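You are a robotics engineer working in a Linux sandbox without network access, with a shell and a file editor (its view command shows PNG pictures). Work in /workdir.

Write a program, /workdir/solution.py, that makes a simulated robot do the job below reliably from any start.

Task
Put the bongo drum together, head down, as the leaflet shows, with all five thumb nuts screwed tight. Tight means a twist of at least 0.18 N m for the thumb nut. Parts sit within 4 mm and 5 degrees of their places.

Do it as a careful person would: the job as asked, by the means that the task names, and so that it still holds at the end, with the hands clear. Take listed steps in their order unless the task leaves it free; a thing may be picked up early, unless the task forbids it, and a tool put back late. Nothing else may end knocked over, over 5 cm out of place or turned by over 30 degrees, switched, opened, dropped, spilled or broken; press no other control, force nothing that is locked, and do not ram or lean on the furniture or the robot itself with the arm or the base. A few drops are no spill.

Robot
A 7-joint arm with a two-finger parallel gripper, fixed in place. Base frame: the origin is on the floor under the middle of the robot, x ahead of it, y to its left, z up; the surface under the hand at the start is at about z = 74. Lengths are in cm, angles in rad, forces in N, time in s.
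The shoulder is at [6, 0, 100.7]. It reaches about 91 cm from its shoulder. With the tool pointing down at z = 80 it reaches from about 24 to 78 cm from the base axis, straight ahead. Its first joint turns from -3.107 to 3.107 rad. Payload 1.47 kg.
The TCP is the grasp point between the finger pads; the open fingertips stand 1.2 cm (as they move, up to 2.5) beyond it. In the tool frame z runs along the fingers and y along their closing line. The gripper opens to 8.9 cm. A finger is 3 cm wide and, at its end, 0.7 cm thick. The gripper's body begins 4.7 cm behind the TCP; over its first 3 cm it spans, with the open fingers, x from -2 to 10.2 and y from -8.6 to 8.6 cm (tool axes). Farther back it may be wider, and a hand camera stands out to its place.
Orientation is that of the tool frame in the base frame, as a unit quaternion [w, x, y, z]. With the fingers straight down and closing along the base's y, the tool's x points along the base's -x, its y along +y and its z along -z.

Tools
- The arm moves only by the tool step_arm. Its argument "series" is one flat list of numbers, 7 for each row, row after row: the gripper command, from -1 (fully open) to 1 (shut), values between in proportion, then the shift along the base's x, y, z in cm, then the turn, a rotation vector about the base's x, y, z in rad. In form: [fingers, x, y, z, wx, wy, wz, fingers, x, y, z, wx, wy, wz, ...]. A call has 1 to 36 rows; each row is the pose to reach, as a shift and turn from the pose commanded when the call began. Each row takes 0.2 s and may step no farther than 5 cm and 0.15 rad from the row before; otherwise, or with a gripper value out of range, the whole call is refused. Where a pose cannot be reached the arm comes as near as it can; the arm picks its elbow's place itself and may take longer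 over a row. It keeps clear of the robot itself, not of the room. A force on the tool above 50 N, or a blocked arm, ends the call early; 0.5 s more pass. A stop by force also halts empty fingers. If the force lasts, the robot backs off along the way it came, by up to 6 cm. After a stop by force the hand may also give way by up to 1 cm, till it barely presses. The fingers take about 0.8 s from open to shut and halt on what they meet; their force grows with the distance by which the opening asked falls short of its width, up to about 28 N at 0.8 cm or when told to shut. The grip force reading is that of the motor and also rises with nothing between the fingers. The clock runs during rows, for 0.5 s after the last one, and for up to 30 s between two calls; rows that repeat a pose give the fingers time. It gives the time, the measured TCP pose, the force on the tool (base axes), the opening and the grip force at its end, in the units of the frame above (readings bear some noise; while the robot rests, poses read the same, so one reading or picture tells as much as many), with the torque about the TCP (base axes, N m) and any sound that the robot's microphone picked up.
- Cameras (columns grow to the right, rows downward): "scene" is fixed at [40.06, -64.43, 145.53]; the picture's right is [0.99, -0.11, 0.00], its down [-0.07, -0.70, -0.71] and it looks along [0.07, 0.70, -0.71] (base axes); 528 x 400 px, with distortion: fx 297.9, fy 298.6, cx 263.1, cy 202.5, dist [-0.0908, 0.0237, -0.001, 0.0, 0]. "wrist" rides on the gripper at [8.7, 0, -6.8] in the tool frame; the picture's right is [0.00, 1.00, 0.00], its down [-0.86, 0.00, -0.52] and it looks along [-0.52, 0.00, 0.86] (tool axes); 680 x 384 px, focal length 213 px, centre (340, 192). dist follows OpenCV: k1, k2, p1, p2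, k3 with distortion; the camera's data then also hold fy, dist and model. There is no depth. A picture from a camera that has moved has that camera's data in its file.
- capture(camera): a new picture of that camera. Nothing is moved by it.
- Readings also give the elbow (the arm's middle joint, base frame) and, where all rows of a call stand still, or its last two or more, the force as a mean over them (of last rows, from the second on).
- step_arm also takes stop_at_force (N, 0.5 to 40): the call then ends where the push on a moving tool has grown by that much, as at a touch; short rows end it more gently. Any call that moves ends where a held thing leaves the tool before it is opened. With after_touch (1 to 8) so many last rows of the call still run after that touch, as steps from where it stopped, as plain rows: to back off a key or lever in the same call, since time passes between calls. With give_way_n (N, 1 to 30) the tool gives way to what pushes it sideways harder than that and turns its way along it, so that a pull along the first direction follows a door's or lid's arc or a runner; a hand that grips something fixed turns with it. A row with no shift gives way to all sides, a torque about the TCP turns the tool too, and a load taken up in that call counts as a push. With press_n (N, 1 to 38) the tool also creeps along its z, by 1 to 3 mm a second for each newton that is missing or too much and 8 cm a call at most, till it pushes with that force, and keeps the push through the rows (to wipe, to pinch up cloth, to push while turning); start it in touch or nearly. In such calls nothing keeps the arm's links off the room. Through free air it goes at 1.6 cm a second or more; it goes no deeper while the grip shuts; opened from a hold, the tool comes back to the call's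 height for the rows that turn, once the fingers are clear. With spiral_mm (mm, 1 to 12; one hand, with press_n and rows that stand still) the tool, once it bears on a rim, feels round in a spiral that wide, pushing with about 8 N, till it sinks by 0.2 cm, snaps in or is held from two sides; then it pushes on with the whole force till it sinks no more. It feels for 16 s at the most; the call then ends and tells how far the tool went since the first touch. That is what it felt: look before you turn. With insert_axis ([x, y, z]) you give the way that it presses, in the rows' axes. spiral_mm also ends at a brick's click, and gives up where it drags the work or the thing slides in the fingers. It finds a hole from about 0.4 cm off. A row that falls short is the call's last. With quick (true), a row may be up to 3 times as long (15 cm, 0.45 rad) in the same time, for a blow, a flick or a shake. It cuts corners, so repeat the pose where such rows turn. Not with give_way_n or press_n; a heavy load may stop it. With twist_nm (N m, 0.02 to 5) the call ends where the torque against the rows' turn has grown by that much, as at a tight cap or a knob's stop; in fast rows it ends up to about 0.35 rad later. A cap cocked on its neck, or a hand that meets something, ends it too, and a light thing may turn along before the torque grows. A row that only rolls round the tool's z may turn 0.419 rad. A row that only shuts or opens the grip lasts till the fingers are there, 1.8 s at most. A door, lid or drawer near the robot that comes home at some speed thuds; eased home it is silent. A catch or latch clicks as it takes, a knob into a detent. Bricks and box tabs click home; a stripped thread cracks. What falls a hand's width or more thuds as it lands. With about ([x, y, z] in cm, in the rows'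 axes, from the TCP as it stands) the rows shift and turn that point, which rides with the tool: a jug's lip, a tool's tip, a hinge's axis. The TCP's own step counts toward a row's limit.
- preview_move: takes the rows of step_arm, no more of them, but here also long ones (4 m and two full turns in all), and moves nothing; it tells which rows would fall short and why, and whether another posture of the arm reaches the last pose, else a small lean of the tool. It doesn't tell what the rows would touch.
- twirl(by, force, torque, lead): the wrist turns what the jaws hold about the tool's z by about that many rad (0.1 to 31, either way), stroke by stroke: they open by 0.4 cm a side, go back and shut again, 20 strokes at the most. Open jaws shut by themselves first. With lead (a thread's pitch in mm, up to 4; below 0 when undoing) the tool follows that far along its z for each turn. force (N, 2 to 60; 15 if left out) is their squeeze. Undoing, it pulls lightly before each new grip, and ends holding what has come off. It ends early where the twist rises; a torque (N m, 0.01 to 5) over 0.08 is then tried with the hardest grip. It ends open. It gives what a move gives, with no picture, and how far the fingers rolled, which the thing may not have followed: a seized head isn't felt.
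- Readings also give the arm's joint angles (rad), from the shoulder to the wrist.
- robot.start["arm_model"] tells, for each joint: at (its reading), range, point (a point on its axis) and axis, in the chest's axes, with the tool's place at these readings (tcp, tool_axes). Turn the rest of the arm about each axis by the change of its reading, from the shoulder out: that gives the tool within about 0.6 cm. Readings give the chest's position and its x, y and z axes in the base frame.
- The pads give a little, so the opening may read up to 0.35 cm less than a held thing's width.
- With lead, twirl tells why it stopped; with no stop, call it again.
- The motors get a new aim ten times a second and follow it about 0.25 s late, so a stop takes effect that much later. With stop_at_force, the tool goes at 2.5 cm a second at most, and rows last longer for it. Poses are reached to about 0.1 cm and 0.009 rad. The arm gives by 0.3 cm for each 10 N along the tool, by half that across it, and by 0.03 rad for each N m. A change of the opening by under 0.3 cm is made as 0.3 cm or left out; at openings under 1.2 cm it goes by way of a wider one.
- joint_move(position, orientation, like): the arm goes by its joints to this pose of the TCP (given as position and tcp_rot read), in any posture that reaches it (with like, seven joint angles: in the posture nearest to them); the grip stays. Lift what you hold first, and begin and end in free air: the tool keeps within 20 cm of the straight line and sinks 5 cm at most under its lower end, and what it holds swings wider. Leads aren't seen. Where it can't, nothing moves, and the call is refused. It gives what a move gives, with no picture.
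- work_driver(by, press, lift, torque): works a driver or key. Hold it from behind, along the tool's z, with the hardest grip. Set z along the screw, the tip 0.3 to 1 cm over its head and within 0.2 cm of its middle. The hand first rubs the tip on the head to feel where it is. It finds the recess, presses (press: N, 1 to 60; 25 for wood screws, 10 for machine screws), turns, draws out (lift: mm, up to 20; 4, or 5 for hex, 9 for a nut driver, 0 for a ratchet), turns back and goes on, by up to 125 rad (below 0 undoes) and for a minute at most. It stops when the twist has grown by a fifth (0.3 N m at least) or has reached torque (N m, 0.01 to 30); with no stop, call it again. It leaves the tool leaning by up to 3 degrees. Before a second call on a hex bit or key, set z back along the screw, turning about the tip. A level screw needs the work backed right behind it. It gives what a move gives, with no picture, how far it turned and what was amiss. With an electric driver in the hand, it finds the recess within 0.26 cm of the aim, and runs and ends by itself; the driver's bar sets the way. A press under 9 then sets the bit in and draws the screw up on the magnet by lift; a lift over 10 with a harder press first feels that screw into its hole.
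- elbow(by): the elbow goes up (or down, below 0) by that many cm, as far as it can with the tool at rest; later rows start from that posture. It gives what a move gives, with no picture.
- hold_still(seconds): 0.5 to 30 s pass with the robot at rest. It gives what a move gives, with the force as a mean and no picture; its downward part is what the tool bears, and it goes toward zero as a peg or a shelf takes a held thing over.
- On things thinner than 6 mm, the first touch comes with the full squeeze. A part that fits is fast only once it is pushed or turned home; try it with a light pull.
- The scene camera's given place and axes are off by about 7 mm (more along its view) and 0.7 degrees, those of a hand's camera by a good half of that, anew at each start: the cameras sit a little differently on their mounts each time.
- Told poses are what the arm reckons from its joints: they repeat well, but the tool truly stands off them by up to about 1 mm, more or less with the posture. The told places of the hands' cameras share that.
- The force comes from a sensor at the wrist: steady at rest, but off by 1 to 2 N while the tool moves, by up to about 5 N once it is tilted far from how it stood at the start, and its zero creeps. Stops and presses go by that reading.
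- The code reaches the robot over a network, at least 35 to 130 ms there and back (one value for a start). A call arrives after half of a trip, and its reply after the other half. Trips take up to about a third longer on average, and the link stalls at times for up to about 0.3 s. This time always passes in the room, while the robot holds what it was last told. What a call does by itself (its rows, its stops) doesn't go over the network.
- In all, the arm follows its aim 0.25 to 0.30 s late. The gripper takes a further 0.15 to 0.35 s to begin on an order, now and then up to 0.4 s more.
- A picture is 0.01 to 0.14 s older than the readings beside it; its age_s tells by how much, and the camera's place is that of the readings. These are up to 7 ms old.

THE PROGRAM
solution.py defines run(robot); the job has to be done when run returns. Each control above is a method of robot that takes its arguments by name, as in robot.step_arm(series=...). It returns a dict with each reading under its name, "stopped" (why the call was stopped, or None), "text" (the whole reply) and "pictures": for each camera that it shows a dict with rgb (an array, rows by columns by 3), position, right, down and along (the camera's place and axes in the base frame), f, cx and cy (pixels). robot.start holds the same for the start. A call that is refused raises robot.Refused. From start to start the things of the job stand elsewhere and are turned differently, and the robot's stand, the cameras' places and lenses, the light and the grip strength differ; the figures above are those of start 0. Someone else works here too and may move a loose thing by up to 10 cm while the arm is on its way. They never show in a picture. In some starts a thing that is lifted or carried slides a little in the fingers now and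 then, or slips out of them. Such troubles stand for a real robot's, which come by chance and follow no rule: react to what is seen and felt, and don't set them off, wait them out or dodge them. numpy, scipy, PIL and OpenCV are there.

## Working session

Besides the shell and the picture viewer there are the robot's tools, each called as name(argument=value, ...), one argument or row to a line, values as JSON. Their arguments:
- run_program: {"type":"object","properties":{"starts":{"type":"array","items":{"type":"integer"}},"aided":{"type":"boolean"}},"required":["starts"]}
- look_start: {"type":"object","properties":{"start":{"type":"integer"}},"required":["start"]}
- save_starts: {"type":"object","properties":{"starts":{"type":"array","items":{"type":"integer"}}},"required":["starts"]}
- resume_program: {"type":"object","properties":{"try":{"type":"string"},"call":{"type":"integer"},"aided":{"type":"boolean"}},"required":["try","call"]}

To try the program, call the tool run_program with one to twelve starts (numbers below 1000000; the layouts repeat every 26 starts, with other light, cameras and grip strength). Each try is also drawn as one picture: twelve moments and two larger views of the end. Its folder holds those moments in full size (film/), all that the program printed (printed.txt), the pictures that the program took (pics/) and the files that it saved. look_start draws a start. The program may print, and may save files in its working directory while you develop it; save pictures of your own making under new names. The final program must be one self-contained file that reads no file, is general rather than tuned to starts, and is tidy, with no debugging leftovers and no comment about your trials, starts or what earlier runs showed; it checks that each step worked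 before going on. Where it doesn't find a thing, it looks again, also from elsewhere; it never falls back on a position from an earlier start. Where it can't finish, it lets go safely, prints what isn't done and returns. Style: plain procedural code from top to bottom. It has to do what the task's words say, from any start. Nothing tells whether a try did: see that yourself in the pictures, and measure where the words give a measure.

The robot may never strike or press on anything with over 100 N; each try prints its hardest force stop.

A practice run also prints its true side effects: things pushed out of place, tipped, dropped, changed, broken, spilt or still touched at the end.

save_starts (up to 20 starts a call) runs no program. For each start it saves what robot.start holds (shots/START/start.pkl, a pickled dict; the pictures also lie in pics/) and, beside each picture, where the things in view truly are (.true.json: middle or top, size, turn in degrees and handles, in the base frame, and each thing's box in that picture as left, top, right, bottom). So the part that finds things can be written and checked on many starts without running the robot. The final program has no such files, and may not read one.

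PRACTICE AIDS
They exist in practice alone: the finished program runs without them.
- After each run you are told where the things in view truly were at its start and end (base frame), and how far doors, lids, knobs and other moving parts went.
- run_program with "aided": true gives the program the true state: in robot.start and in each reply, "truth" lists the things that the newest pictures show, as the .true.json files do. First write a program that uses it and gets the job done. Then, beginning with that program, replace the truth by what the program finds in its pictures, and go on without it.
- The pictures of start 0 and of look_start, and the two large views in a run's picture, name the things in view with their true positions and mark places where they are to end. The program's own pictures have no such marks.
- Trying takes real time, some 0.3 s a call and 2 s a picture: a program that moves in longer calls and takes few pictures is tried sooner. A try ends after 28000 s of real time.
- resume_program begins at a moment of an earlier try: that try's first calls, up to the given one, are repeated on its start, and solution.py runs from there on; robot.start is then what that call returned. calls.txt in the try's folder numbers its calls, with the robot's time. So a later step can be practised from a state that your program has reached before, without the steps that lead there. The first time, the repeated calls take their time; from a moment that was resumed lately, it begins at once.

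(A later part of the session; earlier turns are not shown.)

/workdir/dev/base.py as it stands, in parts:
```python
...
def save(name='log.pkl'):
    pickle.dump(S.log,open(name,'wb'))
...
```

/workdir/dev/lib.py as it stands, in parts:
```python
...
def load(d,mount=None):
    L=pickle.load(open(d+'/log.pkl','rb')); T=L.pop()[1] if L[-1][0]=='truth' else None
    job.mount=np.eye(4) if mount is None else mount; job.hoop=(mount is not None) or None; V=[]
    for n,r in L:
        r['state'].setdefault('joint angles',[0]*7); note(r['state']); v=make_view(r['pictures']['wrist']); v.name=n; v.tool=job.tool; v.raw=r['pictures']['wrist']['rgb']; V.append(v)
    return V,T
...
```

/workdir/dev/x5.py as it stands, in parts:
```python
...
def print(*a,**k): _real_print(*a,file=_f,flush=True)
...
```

```bash
cd /workdir; wc -l src/*.py; grep -n "^def " solution.py
```

```text
  161 src/10_top.py
  195 src/20_arm.py
  111 src/30_shapes.py
  254 src/40_vision.py
  132 src/50_plan.py
  244 src/60_find.py
  328 src/70_work.py
 1425 total
97:def pose(position=(0, 0, 0), turn=(0, 0, 0)):
104:def spun(angle):
108:def shifted(matrix, x=0.0, y=0.0, z=0.0):
112:def placed(matrix, points):
116:def apart(one, other):
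121:def turn_between(start, end):
125:def wrap(angle):
129:def heading(angle):
133:def bearing_of(point):
137:def range_of(point):
141:def hand_down(position, facing, lean=0.0):
146:def facing_of(tool):
150:def roll_of(tool):
155:def rolled(position, roll):
160:def polar(distance, bearing, z):
166:def arm_at(angles):
181:def solve_arm(tool, guess=None, swing=None):
205:def mast_gap(angles):
212:def posture(*tools):
226:def within_reach(tool):
235:def note(reply):
246:def run_rows(rows, **options):
252:def set_fingers(opening):
257:def move(goal, pace=4.0, **options):
265:def check_arrival(goal):
270:def travel(goal, **options):
276:def underside():
283:def load_at(tool):
289:def route(last, count):
304:def is_direct(start, end):
312:def move_joints(tool, angles):
318:def cross(goal, *later):
336:def swing_elbow_out():
344:def go_up(distance, pace=4.0):
352:def rise(height=OVER):
361:def rim(radius, z, side=0, at=(0, 0), arc=np.pi, middle=0.0):
370:def line(start, end, seen_from=(0, 0, 1), bulge=0.0, count=8):
376:def edges_at(where, *edges):
381:def fivefold(*edges):
385:def rod(radius, low, high):
390:def on_edge(radius, thickness, *rims):
397:def silhouette(*edges):
446:def fingertip(opening):
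451:def hand_blocks(opening):
462:def block_points(block, spacing):
471:def make_view(picture):
485:def blank(view, points):
494:def blank_part(view, part):
501:def look():
505:def camera_of(view):
509:def project(view, points):
516:def sample(image, pixels, method=cv2.INTER_LINEAR):
521:def outline(view, edges, where):
542:def edge_strength(view, pixels, normals):
549:def edge_offsets(view, pixels, normals, reach):
562:def agreement(edges, where, views):
574:def fit(parts, views, play, pivot=None, calibrate=False, reaches=(4, 3, 2, 1.5, 1.5), first=0.0):
611:def fit_widely(part, views, play, pivot=None, tries=200):
624:def votes_for(view, shape, centre, half, cell, floor):
649:def has_colour(view, kind, spot, floor):
663:def sightings(view, kind, centre, half, floor=BENCH):
676:def new_part(shape, where):
681:def spot_parts(kind, views, floor=BENCH):
701:def calibrate_roughly(parts):
718:def turn_to_lugs(part, views):
726:def everything(but=None):
730:def on_stud(lug):
735:def footprint(shape, where):
741:def clearance(points, parts):
754:def beyond_job(points):
759:def choose(tools, opening, obstacles, straight, lift, load, room=0.2, outside=np.inf):
790:def grip_on(shape, azimuth, side, lean, offset):
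798:def slants_for(shape, leans):
809:def ways_round(part):
822:def plan_grip(part):
838:def seat_of(kind, lug=None):
843:def tool_for(where):
848:def plan_putting(where, obstacles, straight, load=np.zeros((0, 3)), room=0.2):
858:def sweep(distance, bearings, side):
870:def bench_views(distance):
875:def views_round(spot, count):
888:def near_views(part, views):
892:def survey():
928:def still_wanted(kind):
932:def find_loose(kind, views):
949:def trust_in(part, views):
956:def past_drum(view):
964:def renew_loose(views):
983:def next_loose(kind):
995:def confirm(part):
1010:def move_drum(hoop_pose):
1016:def drum_edges():
1034:def fit_drum(views, play, tries=100):
1042:def measure_drum():
1062:def review(part, views):
1082:def inspect():
1102:def feel_down(goal, force=4.0):
1108:def close_on(part):
1136:def check_hold():
1151:def take(part):
1158:def let_go():
1163:def carry(tool, above):
1169:def set_down():
1200:def roll_over(part):
1215:def fetch(kind):
1230:def pull_hoop_near():
1249:def height_over(seat):
1254:def line_up(seat, height, play=0.02):
1264:def lower_onto(seat, leeway):
1278:def bring(kind, lug=None):
1293:def add_to_drum(part):
1298:def screw_tight(nut):
1313:def fit_big_part(kind):
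1327:def fit_spacer(lug):
1334:def fit_nut(lug):
1343:def tighten(lug):
1360:def steps_left():
1371:def recover(in_a_row):
1385:def withdraw():
1399:def begin(robot):
1405:def run(robot):
```

```bash
cd /workdir; python - <<'E'
import json,glob,os
from PIL import Image, ImageDraw
fs=sorted(glob.glob('runs/027_start109/pics/*_wrist.json'),key=lambda f:int(os.path.basename(f).split('_')[0]))
sel=[f for f in fs if 420<=int(os.path.basename(f).split('_')[0])<=450]
for f in sel:
    d=json.load(open(f)); print(os.path.basename(f),d['position'],d['along'])
W=Image.new('RGB',(680*2,384*3))
for i,f in enumerate(sel[:9][2:8]):
    im=Image.open(f[:-5]+'.png').convert('RGB'); ImageDraw.Draw(im).text((5,5),os.path.basename(f),fill=(255,255,0))
    W.paste(im,((i%2)*680,(i//2)*384))
W.save('/tmp/m109.png')
E
sed -n 1102,1425p solution.py
```

```text
424_wrist.json [31.51, 46.54, 102.72] [-0.4773, 0.2065, -0.8541]
426_wrist.json [22.5, 58.64, 102.78] [0.0593, -0.5156, -0.8548]
428_wrist.json [16.58, 44.88, 102.78] [0.4156, 0.3076, -0.8559]
433_wrist.json [63.03, 36.48, 87.44] [-0.5017, -0.1281, -0.8555]
438_wrist.json [57.11, 25.99, 102.75] [-0.1432, 0.498, -0.8552]
440_wrist.json [63.1, 36.67, 102.79] [-0.4987, -0.1435, -0.8547]
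442_wrist.json [52.34, 42.63, 102.78] [0.1432, -0.4983, -0.855]
444_wrist.json [46.43, 31.98, 102.78] [0.4959, 0.1415, -0.8568]
446_wrist.json [16.66, 44.84, 102.78] [0.4183, 0.3077, -0.8546]
448_wrist.json [22.51, 58.53, 102.76] [0.0604, -0.5152, -0.8549]
450_wrist.json [31.44, 46.47, 102.71] [-0.476, 0.2061, -0.855]
def feel_down(goal, force=4.0):
    """Goes gently to a pose below, or till something is touched. Gives the height left over."""
    move(goal, pace=0.5, stop_at_force=force)
    return job.tool[2, 3] - goal[2, 3]


def close_on(part):
    """Comes down on a part and shuts the fingers on it."""
    job.doubtful = part.pose[:3, 3]
    grip, above = plan_grip(part)
    shape, (_, _, thickness, _, opening) = part.shape, GRIPS[part.shape]
    rise()
    set_fingers(opening)
    cross(above, grip)
    grip = np.linalg.inv(part.pose) @ grip
    if part.kind not in SMALL:
        confirm(part)
    travel(shifted(part.pose @ grip, z=4.0), stop_at_force=8)
    confirm(part)
    if part.shape != shape:
        return close_on(part)
    move(shifted(part.pose @ grip, z=3.0))
    if feel_down(part.pose @ grip) > 0.3:
        raise Trouble(f"the fingers met something over the {part.kind}")
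    set_fingers(0)
    if not (0.5 if "standing" in shape else thickness - 0.4) < job.width < thickness + 0.6:
        set_fingers(opening)
        raise Trouble(f"the fingers missed the {part.kind}")
    job.held, job.hold, part.width = part, np.linalg.inv(job.tool) @ part.pose, job.width
    job.loose = [other for other in job.loose if other is not part]
    if part.kind in SMALL:
        job.hold[1, 3] = 0


def check_hold():
    """Measures how the held part sits in the fingers. Gives the view of what lies beyond it."""
    part, view, pivot = job.held, look(), job.tool @ pose((0, 0, 2))
    part.pose, part.edges = job.tool @ job.hold, EDGES[part.shape]
    if part.kind not in SMALL:
        fit_widely(part, [view], HELD_PLAY["big"], pivot)
    elif abs(fit([part], [view], HELD_PLAY["across"], pivot, reaches=(8, 6, 4, 3, 2, 1.5))[0]) > 0.9:
        # So large a shift in the picture means that it has slid towards the fingertips.
        part.pose = job.tool @ job.hold
        fit_widely(part, [view], HELD_PLAY["along"], pivot, tries=40)
    job.hold = np.linalg.inv(job.tool) @ part.pose
    blank_part(view, part)
    return view


def take(part):
    close_on(part)
    move(shifted(job.tool, z=4.0), pace=1.5)
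    if part.shape == part.kind:
        check_hold()


def let_go():
    part, job.held = job.held, None
    set_fingers(GRIPS[part.kind][2] + 1.2)


def carry(tool, above):
    """Lifts the held part over the studs, and carries it to the upper of two poses."""
    go_up(CARRY - placed(job.tool, underside())[:, 2].min(), pace=3.0)
    cross(above, tool)


def set_down():
    """Puts the held part on a clear place in easy reach, within the area where the parts lay."""
    part = job.held
    costs = {}
    for index, (kind, where) in enumerate(job.places):
        gap, spot = clearance(footprint(part.kind, where), everything()), where[:3, 3]
        if gap > 0.15:
            costs[index] = (0.2 * abs(range_of(spot) - 48) + 8 * max(bearing_of(spot) - 1.5, 0) - min(gap, 7)
                            + 0.03 * apart(where, job.tool) - 50 * (kind == part.kind and kind not in SMALL))
    places = [job.places[index][1] for index in sorted(costs, key=costs.get)[:100]]
    plans = (plan_putting(where, everything(), 4.0, footprint(part.kind, where), room=0.7) for where in places)
    plan = next(filter(None, plans), None)
    if plan is None:
        raise Trouble(f"there's no clear place for the {part.kind}")
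    where = plan[0] @ job.hold
    carry(*plan)
    if part.kind not in SMALL:
        check_hold()
    travel(tool_for(shifted(where, z=4.0)), stop_at_force=5)
    early = feel_down(tool_for(shifted(where, z=-0.6)), 3.0) > (1.3 if part.kind in SMALL else 2.0)
    # An early touch at two places in a row means that the part hangs lower than reckoned.
    part.balked = early and not part.balked
    if part.balked:
        job.places = [place for place in job.places if apart(place[1], where) > 3.5]
        raise Trouble(f"something lies where the {part.kind} was to be put down")
    part.pose = shifted(where, *(job.tool @ job.hold - where)[:2, 3])
    job.loose.append(part)
    let_go()
    rise()


def roll_over(part):
    """Puts the held part down rolled towards its proper stance, by up to a quarter turn, and looks at it."""
    lean = np.arcsin(job.tool[2, 0])
    rolls = np.clip(LEAN_RANGE - lean, -1.62, 1.62)
    lean += rolls[int(job.hold[1, 1] > 0)] if part.shape == "standing nut" else max(rolls, key=abs)
    middle = placed(job.hold, (0, 0, SOLIDS[part.shape][0][4] / 2))
    upright = np.linalg.inv(hand_down((0, 0, 0), 0, lean))
    corners = [(x, 0, fingertip(job.width)) for x in (-1.5, 1.5)]
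    height = np.max((middle - np.vstack([corners, placed(job.hold, EDGES[part.shape][:, :3])])) @ upright[:3, 2])
    job.hold = shifted(upright, *(middle - height * upright[:3, 2]))
    set_down()
    job.loose.pop()
    renew_loose(views_round(part.pose[:3, 3], 4))


def fetch(kind):
    """Takes a loose part. A small one has to lie the right way up, and sit squarely in the upright hand."""
    part = next_loose(kind)
    for _ in range(9):
        take(part)
        if part.shape != kind:
            roll_over(part)
            part = next_loose(kind)
        elif kind in SMALL and (job.hold[2, 2] > -np.cos(0.07) or abs(job.hold[0, 3]) > 0.3):
            set_down()
        else:
            return part
    raise Trouble(f"the {kind} can't be taken upright")


def pull_hoop_near():
    """Slides the hoop by its nearest lug, as far as the upright hand needs to reach every stud."""
    lugs = placed(job.hoop.pose, [(*lug, 0) for lug in LUGS])
    if max(map(range_of, lugs)) < STUD_REACH:
        return
    inward = bearing_of(job.hoop.pose[:3, 3]) + np.pi
    pulls = [distance * heading(inward + angle)
             for distance in np.arange(0.5, 25, 0.25) for angle in np.arange(-0.6, 0.61, 0.15)]
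    pulls = [pull for pull in pulls if max(map(range_of, lugs + pull)) < STUD_REACH - 0.4]
    pull = min(pulls, key=lambda pull: np.linalg.norm(pull)
               + 3 / (clearance(footprint("hoop", shifted(job.hoop.pose, *pull)), job.loose) + 0.3))
    close_on(job.hoop)
    before = job.tool
    move(shifted(before, *pull), pace=0.4, stop_at_force=20)
    move_drum(shifted(job.hoop.pose, *(job.tool - before)[:2, 3]))
    let_go()
    measure_drum()


def height_over(seat):
    """How far the held part is above a seat."""
    return (job.tool @ job.hold - job.hoop.pose @ seat)[2, 3]


def line_up(seat, height, play=0.02):
    """Looks at the held part and the drum, then brings the part to a height straight over its seat."""
    view = check_hold()
    fit_drum([view], play, tries=30 if job.held.kind in SMALL else 1)
    score, count = agreement(job.hoop.edges, job.hoop.pose, [view])
    if score < 0.3 and count > 30:
        raise Trouble("the drum isn't where it was")
    move(tool_for(shifted(job.hoop.pose @ seat, z=height)))


def lower_onto(seat, leeway):
    """Lowers the held part to within `leeway` of its seat. Where it lands too high, aims anew, then feels round."""
    for miss in range(4):
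        feel_down(tool_for(shifted(job.hoop.pose @ seat, z=-0.35)), 3.0 + miss)
        if height_over(seat) > leeway and miss > 0:
            run_rows([np.zeros(6)] * 2, press_n=8, spiral_mm=2 + miss, insert_axis=[0, 0, -1])
            feel_down(shifted(job.tool, z=-height_over(seat) - 0.35), 5.0)
        if height_over(seat) < leeway:
            return
        move(shifted(job.tool, z=0.6))
        line_up(seat, height_over(seat), play=0.2)
    raise Trouble(f"the {job.held.kind} doesn't go onto its seat")


def bring(kind, lug=None):
    """Fetches a part and lines it up over its seat, just over the tips of the studs."""
    part = fetch(kind)
    part.lug, part.seat = lug, seat_of(kind, lug)
    plan = plan_putting(job.hoop.pose @ part.seat, [new_part("lugs", job.hoop.pose)], STUD_TIP + 1.0 - SEAT[kind])
    if plan is None:
        raise Trouble(f"there's no way to bring the {kind} to its seat")
    part.seat = np.linalg.inv(job.hoop.pose) @ plan[0] @ job.hold
    carry(*plan)
    line_up(part.seat, STUD_TIP + 0.9 - SEAT[kind])
    if kind not in ("head", "shell"):
        line_up(part.seat, STUD_TIP + 0.4 - SEAT[kind])
    return part


def add_to_drum(part):
    job.fitted.append(part)
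    move_drum(job.hoop.pose)


def screw_tight(nut):
    """Turns the nut between the fingers till the twist has risen to TIGHT; in the second round, till it stays."""
    for _ in range(4):
        reply = note(job.robot.twirl(by=31, force=15, torque=TIGHT, lead=THREAD_LEAD))
        if job.width < GRIPS["nut"][2] + 0.3:
            raise Trouble("the nut isn't between the fingers")
        if "torque" in (reply["stopped"] or "") and (nut.rounds == 0 or reply["fingers rolled"] < 1.2):
            nut.seat, nut.rounds = seat_of("nut", nut.lug), nut.rounds + 1
            set_fingers(GRIPS["nut"][4])
            return
    raise Trouble("the nut doesn't get tight")


# ---------------------------------------------------------------- the steps

def fit_big_part(kind):
    pull_hoop_near()
    part = bring(kind)
    if kind != "ring":
        if feel_down(tool_for(shifted(job.hoop.pose @ part.seat, z=3.0))) > 0.5:
            raise Trouble(f"the {kind} met something on its way down")
        line_up(part.seat, 2.4)
    # The finger inside the ring may land on the shell's rim; the ring then slides the rest of the way.
    lower_onto(part.seat, 1.15 if kind == "ring" else 0.3)
    let_go()
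    add_to_drum(part)
    go_up(max(OVER - job.tool[2, 3], 4.0), pace=2.0)


def fit_spacer(lug):
    part = bring("spacer", lug)
    lower_onto(part.seat, 0.3)
    let_go()
    add_to_drum(part)


def fit_nut(lug):
    part = bring("nut", lug)
    part.seat = shifted(part.seat, z=THREAD_TOP - SEAT["nut"])
    lower_onto(part.seat, 0.4)
    job.held = None
    add_to_drum(part)
    screw_tight(part)


def tighten(lug):
    """Takes hold of a nut that is on its stud, and screws it tight."""
    nut = on_stud(lug)[-1]
    spot = nut.pose[:3, 3] + (0, 0, 0.35 + fingertip(GRIPS["nut"][2]))
    grip = rolled(spot, 0)
    rise()
    set_fingers(GRIPS["nut"][4])
    cross(shifted(grip, z=3.2), grip)
    if fit_drum([look()], 0.2, tries=30) < SURE["hoop"]:
        raise Trouble("the drum isn't where it was")
    grip[:2, 3] = nut.pose[:2, 3]
    move(shifted(grip, z=2.0))
    if feel_down(grip) > 0.3:
        raise Trouble("the fingers met something over the nut")
    screw_tight(nut)


def steps_left():
    """The leaflet's steps that aren't done yet, in their order: name, function, arguments."""
    steps = [] if job.hoop else [("finding the parts", survey)]
    steps += [(f"fitting the {kind}", fit_big_part, kind) for kind in ("head", "shell", "ring") if still_wanted(kind)]
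    steps += [(f"fitting spacer {lug + 1}", fit_spacer, lug) for lug in range(5) if not on_stud(lug)]
    rounds = {part.lug: part.rounds for part in job.fitted if part.kind == "nut"}
    steps += [(f"fitting nut {lug + 1}", tighten if lug in rounds else fit_nut, lug)
              for lug in CROSSWISE if not rounds.get(lug)]
    return steps + [(f"checking nut {lug + 1}", tighten, lug) for lug in CROSSWISE if rounds.get(lug, 0) < 2]


def recover(in_a_row):
    """After a mishap: frees the hand, and takes stock of the drum and the loose parts anew."""
    if job.held:
        set_down()
    if job.hoop:
        set_fingers(max(job.width, 2.0))
        views, close = views_round(job.doubtful, 4), inspect()
        renew_loose(views + close + (bench_views(46) if in_a_row == 3 else []))
        part, job.dropped = job.dropped, None
        if part and part.seat is not None and sum(
                other.kind == part.kind for other in job.loose) < still_wanted(part.kind):
            review(part, close)


def withdraw():
    """Puts down what is held, if need be right where it is, and takes the hand away."""
    with suppress(Trouble, job.robot.Refused):
        if job.held:
            set_down()
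    with suppress(Trouble, job.robot.Refused):
        if job.held:
            feel_down(shifted(job.tool, z=BENCH - job.tool[2, 3]))
            let_go()
    with suppress(Trouble, job.robot.Refused):
        set_fingers(max(job.width, 2.0))
        rise(CRUISE)


def begin(robot):
    job.robot, job.grip, job.elbow_out, job.fitted, job.loose = robot, -1.0, False, [], []
    job.hoop = job.held = job.dropped = None
    note(robot.start)


def run(robot):
    begin(robot)
    mishaps, in_a_row = 0, 0
    while mishaps < 25 and in_a_row < 7:
        try:
            if in_a_row:
                recover(in_a_row)
            if not steps_left():
                break
            _, step, *arguments = steps_left()[0]
            step(*arguments)
            inspect()
            in_a_row = 0
        except (Trouble, robot.Refused) as trouble:
            print("Trouble:", trouble)
            mishaps, in_a_row = mishaps + 1, in_a_row + 1
    withdraw()
    if steps_left():
        print("Not done:", ", ".join(step[0] for step in steps_left()))
    else:
        print("The drum is together, and its nuts are tight.")
```

View /tmp/m109.png

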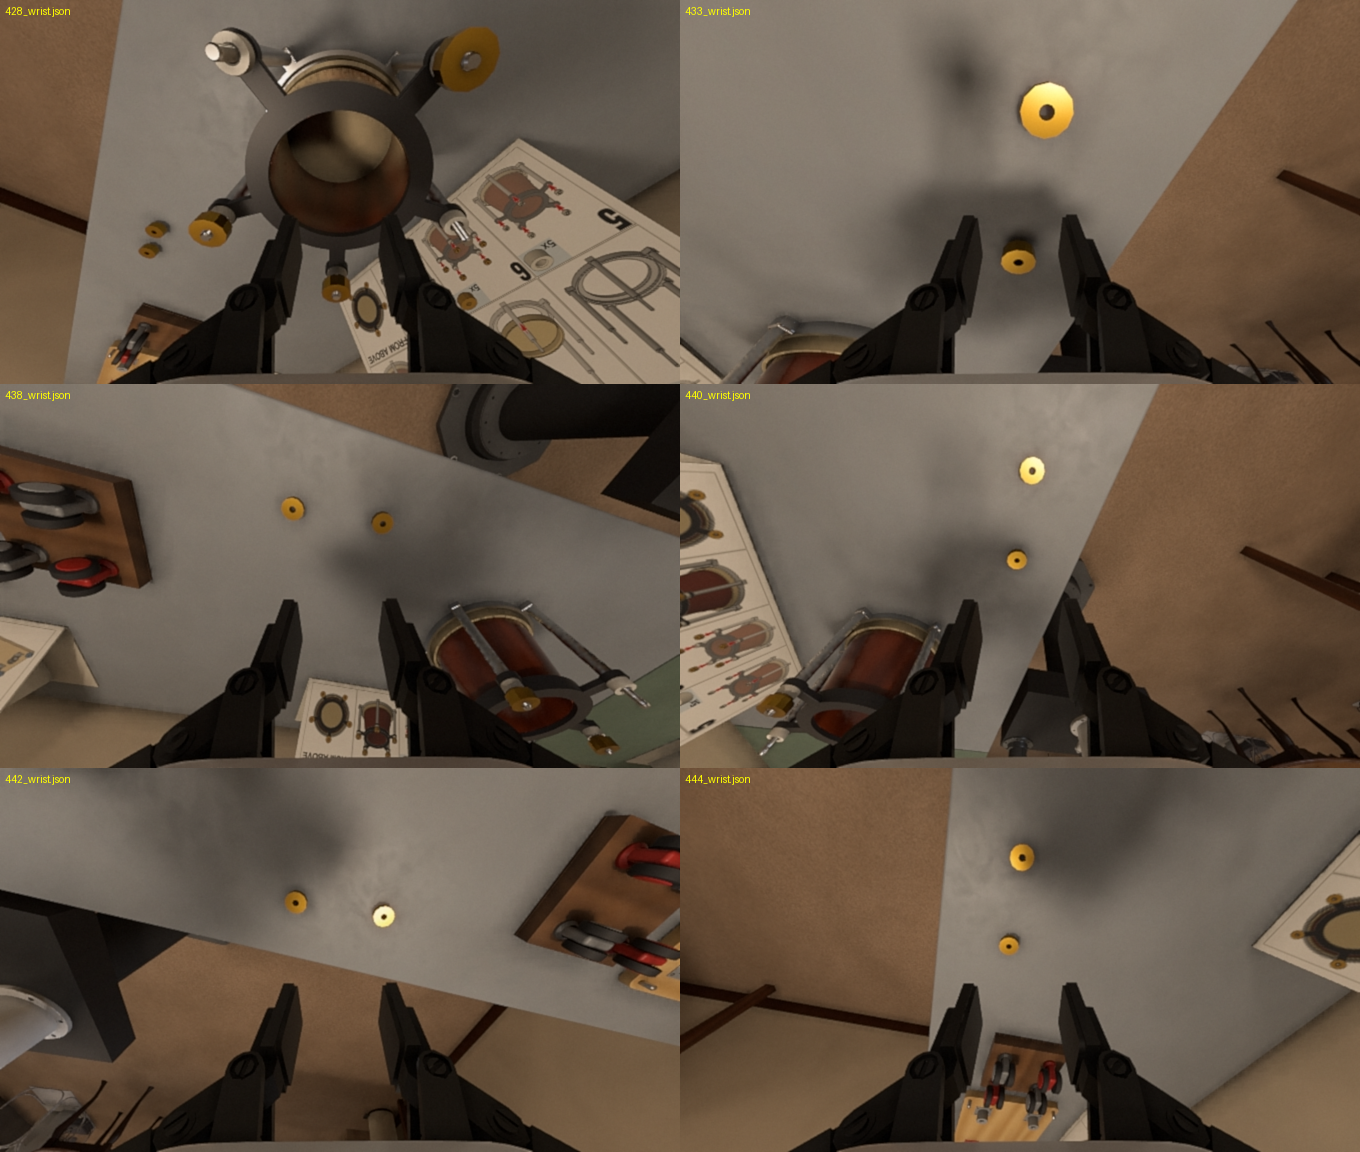

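```bash
cd /workdir; python - <<'E'
import json,glob,os
from PIL import Image, ImageDraw
fs=sorted(glob.glob('runs/027_start109/pics/*_wrist.json'),key=lambda f:int(os.path.basename(f).split('_')[0]))
caps=[l.split() for l in open('runs/027_start109/calls.txt') if 'capture' in l]
print(len(fs),len(caps))
off=len(fs)-len(caps)
m={int(c[0]):fs[i+off] for i,c in enumerate(caps)}
sel=[k for k in m if 430<=k<=447]
for k in sel:
    d=json.load(open(m[k])); print(k,os.path.basename(m[k]),d['position'],d['along'])
W=Image.new('RGB',(680*2,384*3))
for i,k in enumerate(sel[:6]):
    im=Image.open(m[k][:-5]+'.png').convert('RGB'); ImageDraw.Draw(im).text((5,5),str(k),fill=(255,255,0))
    W.paste(im,((i%2)*680,(i//2)*384))
W.save('/tmp/m109.png')
E
sed -n 230,356p solution.py
```

```text
449 448
431 484_wrist.json [52.61, 41.1, 87.44] [-0.2098, -0.4781, -0.853]
436 489_wrist.json [52.75, 41.03, 87.48] [-0.2068, -0.4714, -0.8573]
441 494_wrist.json [18.44, 34.35, 102.75] [0.3555, 0.3757, -0.8558]
443 496_wrist.json [18.06, 46.6, 102.78] [0.3769, -0.3579, -0.8544]
445 498_wrist.json [30.37, 46.82, 102.76] [-0.3579, -0.3754, -0.8549]
447 500_wrist.json [30.68, 34.59, 102.75] [-0.376, 0.3564, -0.8554]
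        if posture(shifted(tool, *distance * inward)) is not None:
            return shifted(tool, *distance * inward)
    return None


def note(reply):
    """Keeps the newest readings, and notices when a held part has gone."""
    w, x, y, z = reply["tcp_rot"]
    job.tool = pose(reply["position"], Rotation.from_quat([x, y, z, w]).as_rotvec())
    job.angles, job.width = np.array(reply["joint angles"]), reply["gripper_width"]
    if job.held and job.width < job.held.width - 0.4:
        job.dropped, job.held, job.doubtful = job.held, None, job.tool[:3, 3]
        raise Trouble(f"the {job.dropped.kind} has slipped from the fingers")
    return reply


def run_rows(rows, **options):
    """Runs rows of (shift, turn) with the present grip."""
    series = [float(value) for row in rows for value in (job.grip, *row)]
    return note(job.robot.step_arm(series=series, **options))


def set_fingers(opening):
    job.grip = 1 - 2 * opening / FULL_OPENING
    run_rows([np.zeros(6)])


def move(goal, pace=4.0, **options):
    """Goes straight to a pose, at most `pace` cm a row, and comes to rest there."""
    way = np.r_[(goal - job.tool)[:3, 3], turn_between(job.tool, goal)]
    count = int(max(np.linalg.norm(way[:3]) / pace, np.linalg.norm(way[3:]) / 0.13)) + 1
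    count = min(count, 35)
    run_rows([way * min(row / count, 1) for row in range(1, count + 2)], **options)


def check_arrival(goal):
    if np.linalg.norm((goal - job.tool)[:3, 3]) > 1.0:
        raise Trouble("the hand didn't get to its place")


def travel(goal, **options):
    """Goes straight through free air."""
    move(goal, **options)
    check_arrival(goal)


def underside():
    """Points on the underside of the held part, or between the fingertips; in the tool frame."""
    if job.held:
        return placed(job.hold, [RADIUS[job.held.kind] * heading(angle) for angle in np.arange(8) * np.pi / 4])
    return np.array([(0, 0, 2.5)])


def load_at(tool):
    """The middle of what the hand holds, at the height of the lowest point of both."""
    points = placed(tool, np.vstack([HAND_CORNERS, underside()]))
    return np.r_[points[len(HAND_CORNERS):, :2].mean(0), points[:, 2].min()]


def route(last, count):
    """Poses and postures on the way to a last one: the joints turn evenly, the load keeps to an arc."""
    start, end = (np.array([range_of(point), bearing_of(point), point[2]])
                  for point in (load_at(arm_at(angles)[0]) for angles in (job.angles, last)))
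    stops = []
    for share in np.arange(1, count) / count:
        guess = job.angles + share * (last - job.angles)
        tool, (distance, bearing, z) = arm_at(guess)[0], start + share * (end - start)
        tool = shifted(tool, *polar(max(distance, 36), bearing, z) - load_at(tool))
        angles = solve_arm(tool, guess)
        if angles is not None:
            stops.append((tool, angles))
    return stops


def is_direct(start, end):
    """Whether the joints can go straight between two postures: no sagging, no wide swing, no mast."""
    way = np.linspace(start, end, 7)
    track = np.array([load_at(arm_at(angles)[0]) for angles in way])
    stray = np.linalg.norm(track - np.linspace(track[0], track[-1], 7), axis=1).max()
    return stray < 5 and track[:, 2].min() > track[[0, -1], 2].min() - 0.6 and min(map(mast_gap, way)) > 9.5


def move_joints(tool, angles):
    x, y, z, w = Rotation.from_matrix(tool[:3, :3]).as_quat().tolist()
    note(job.robot.joint_move(position=tool[:3, 3].tolist(), orientation=[w, x, y, z], like=angles.tolist()))
    check_arrival(tool)


def cross(goal, *later):
    """Goes over the parts to a pose, in a posture that suits the later poses too."""
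    last = posture(goal, *later)
    if last is None:
        raise Trouble("a pose is out of reach")
    for count in (1, 2, 3, 4, 6, 9):
        stops = route(last, count) + [(goal, last)]
        postures = [job.angles] + [angles for _, angles in stops]
        free = count == 9 and not job.held and job.tool[2, 3] > CRUISE - 3
        if free or all(map(is_direct, postures, postures[1:])):
            with suppress(job.robot.Refused):
                for tool, angles in stops:
                    move_joints(tool, angles)
                return
    for tool, _ in route(last, 8) + [(goal, last)]:
        travel(tool, pace=3.0)


def swing_elbow_out():
    """Takes up postures with the elbow well to the right, for work on the side of the mast."""
    tool = hand_down(polar(59, 0.8, CRUISE), 0.8 + np.pi)
    cross(tool)
    job.elbow_out = True
    move_joints(tool, posture(tool))


def go_up(distance, pace=4.0):
    """Goes up, and towards the middle range where the arm doesn't reach straight up."""
    above = shifted(job.tool, z=distance)
    reached = within_reach(above)
    if distance > 0.3:
        move(above if reached is None else reached, pace)


def rise(height=OVER):
    """Takes the fingers off what is between them, and the hand up till it's over everything."""
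    if job.tool[2, 3] < OVER - 4:
        move(shifted(job.tool, z=4.0))
    go_up(height - job.tool[2, 3])
```

View /tmp/m109.png

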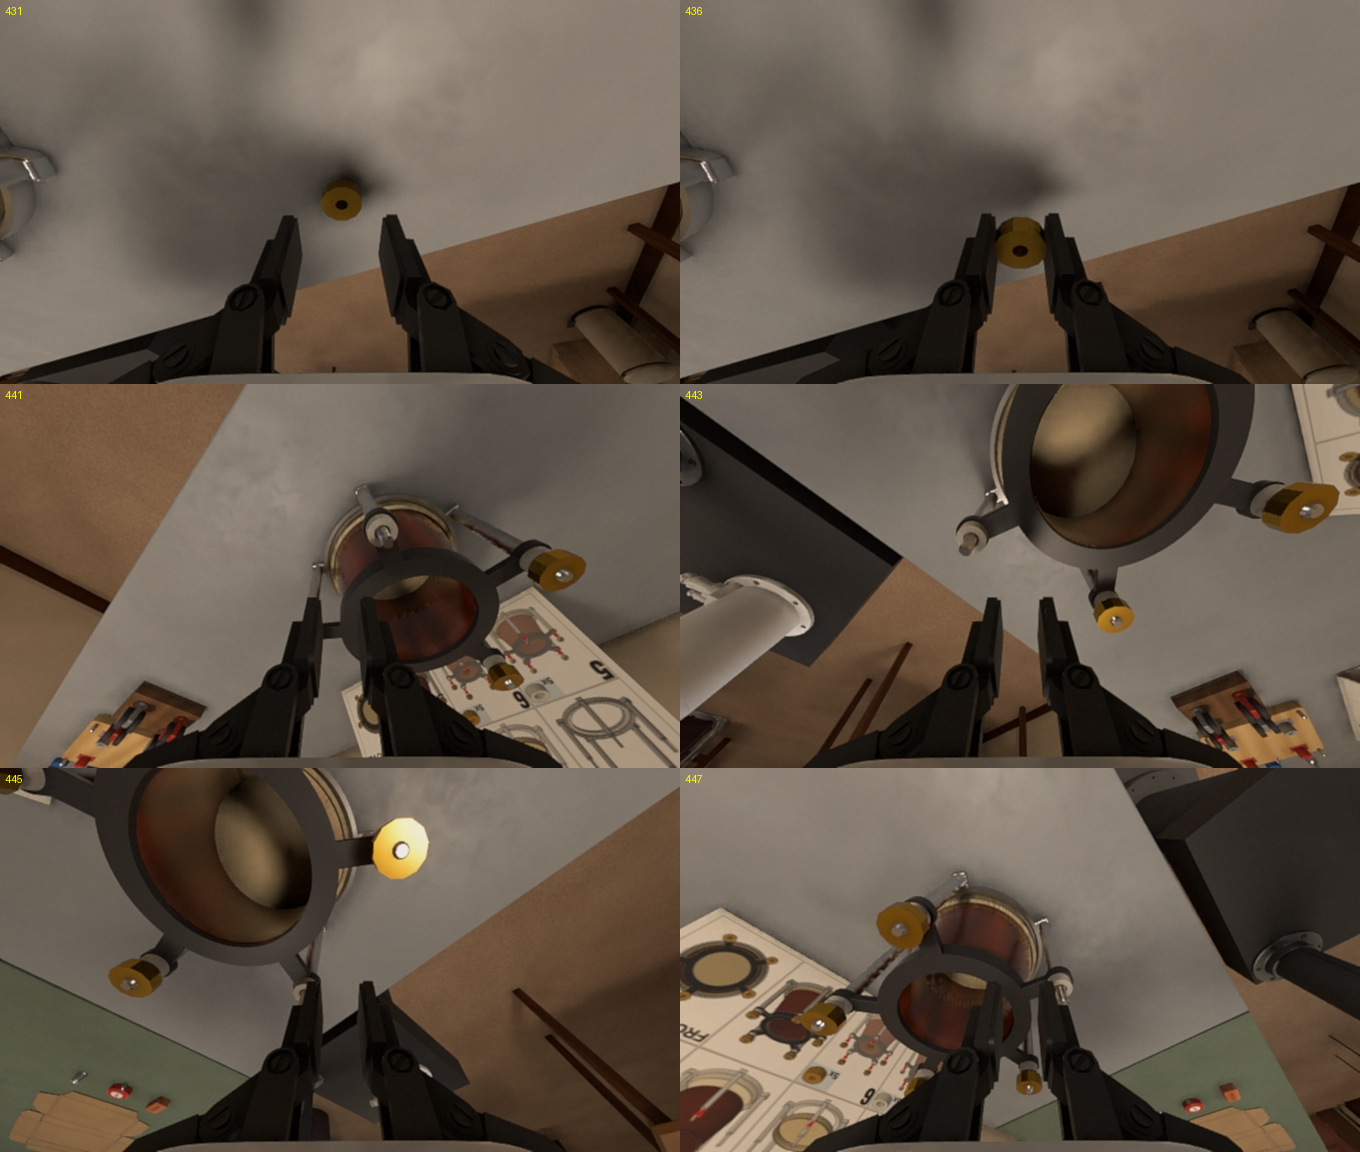

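```bash
cd /workdir; python - <<'E'
from PIL import Image, ImageDraw
import glob
W=Image.new('RGB',(4*360,3*330))
for i,s in enumerate(range(100,112)):
    f=sorted(glob.glob(f'runs/027_start{s}/film/*.png'))[-1]
    im=Image.open(f).convert('RGB')
    import numpy as np
    a=np.asarray(Image.open(f'runs/027_start{s}/film.png').convert('RGB'))[600:1000,56:584].astype(int)
    m=(a[...,0]>230)&(a[...,1]<40)&(a[...,2]>230)
    ys,xs=np.nonzero(m); k=im.size[0]/528
    cx,cy=(xs.min()+xs.max())/2*k,(ys.min()+ys.max())/2*k
    c=im.crop((int(cx-90*k),int(cy-82*k),int(cx+90*k),int(cy+83*k))).resize((360,330),Image.LANCZOS)
    ImageDraw.Draw(c).text((5,5),str(s),fill=(255,255,0))
    W.paste(c,((i%4)*360,(i//4)*330))
W.save('/tmp/ends.png')
E
for s in $(seq 100 111); do echo "== $s: $(tr '\n' '|' < runs/027_start$s/printed.txt | cut -c1-420)"; cmp -s solution.py runs/027_start$s/solution.py || echo DIFFERENT; done
```

```text
== 100: The drum is together, and its nuts are tight.|
== 101: Trouble: the head has slipped from the fingers|Trouble: the shell isn't where it was|Trouble: the spacer has slipped from the fingers|Trouble: the nut has slipped from the fingers|Trouble: the nut has slipped from the fingers|Trouble: the nut has slipped from the fingers|The drum is together, and its nuts are tight.|
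== 102: The drum is together, and its nuts are tight.|
== 103: The drum is together, and its nuts are tight.|
== 104: The drum is together, and its nuts are tight.|
== 105: Trouble: the shell isn't where it was|The drum is together, and its nuts are tight.|
== 106: Trouble: the shell has slipped from the fingers|Trouble: the nut isn't where it was|Trouble: the nut has slipped from the fingers|Trouble: the nut isn't where it was|The drum is together, and its nuts are tight.|
== 107: Trouble: the nut has slipped from the fingers|The drum is together, and its nuts are tight.|
== 108: The drum is together, and its nuts are tight.|
== 109: Trouble: the nut isn't where it was|Trouble: the nut has slipped from the fingers|Trouble: no loose nut is to be seen|Trouble: no loose nut is to be seen|Trouble: no loose nut is to be seen|Trouble: no loose nut is to be seen|Trouble: no loose nut is to be seen|Trouble: no loose nut is to be seen|Not done: fitting nut 4, checking nut 1, checking nut 3, checking nut 5, checking nut 2, checking nut 4|
== 110: The drum is together, and its nuts are tight.|
== 111: The drum is together, and its nuts are tight.|
```

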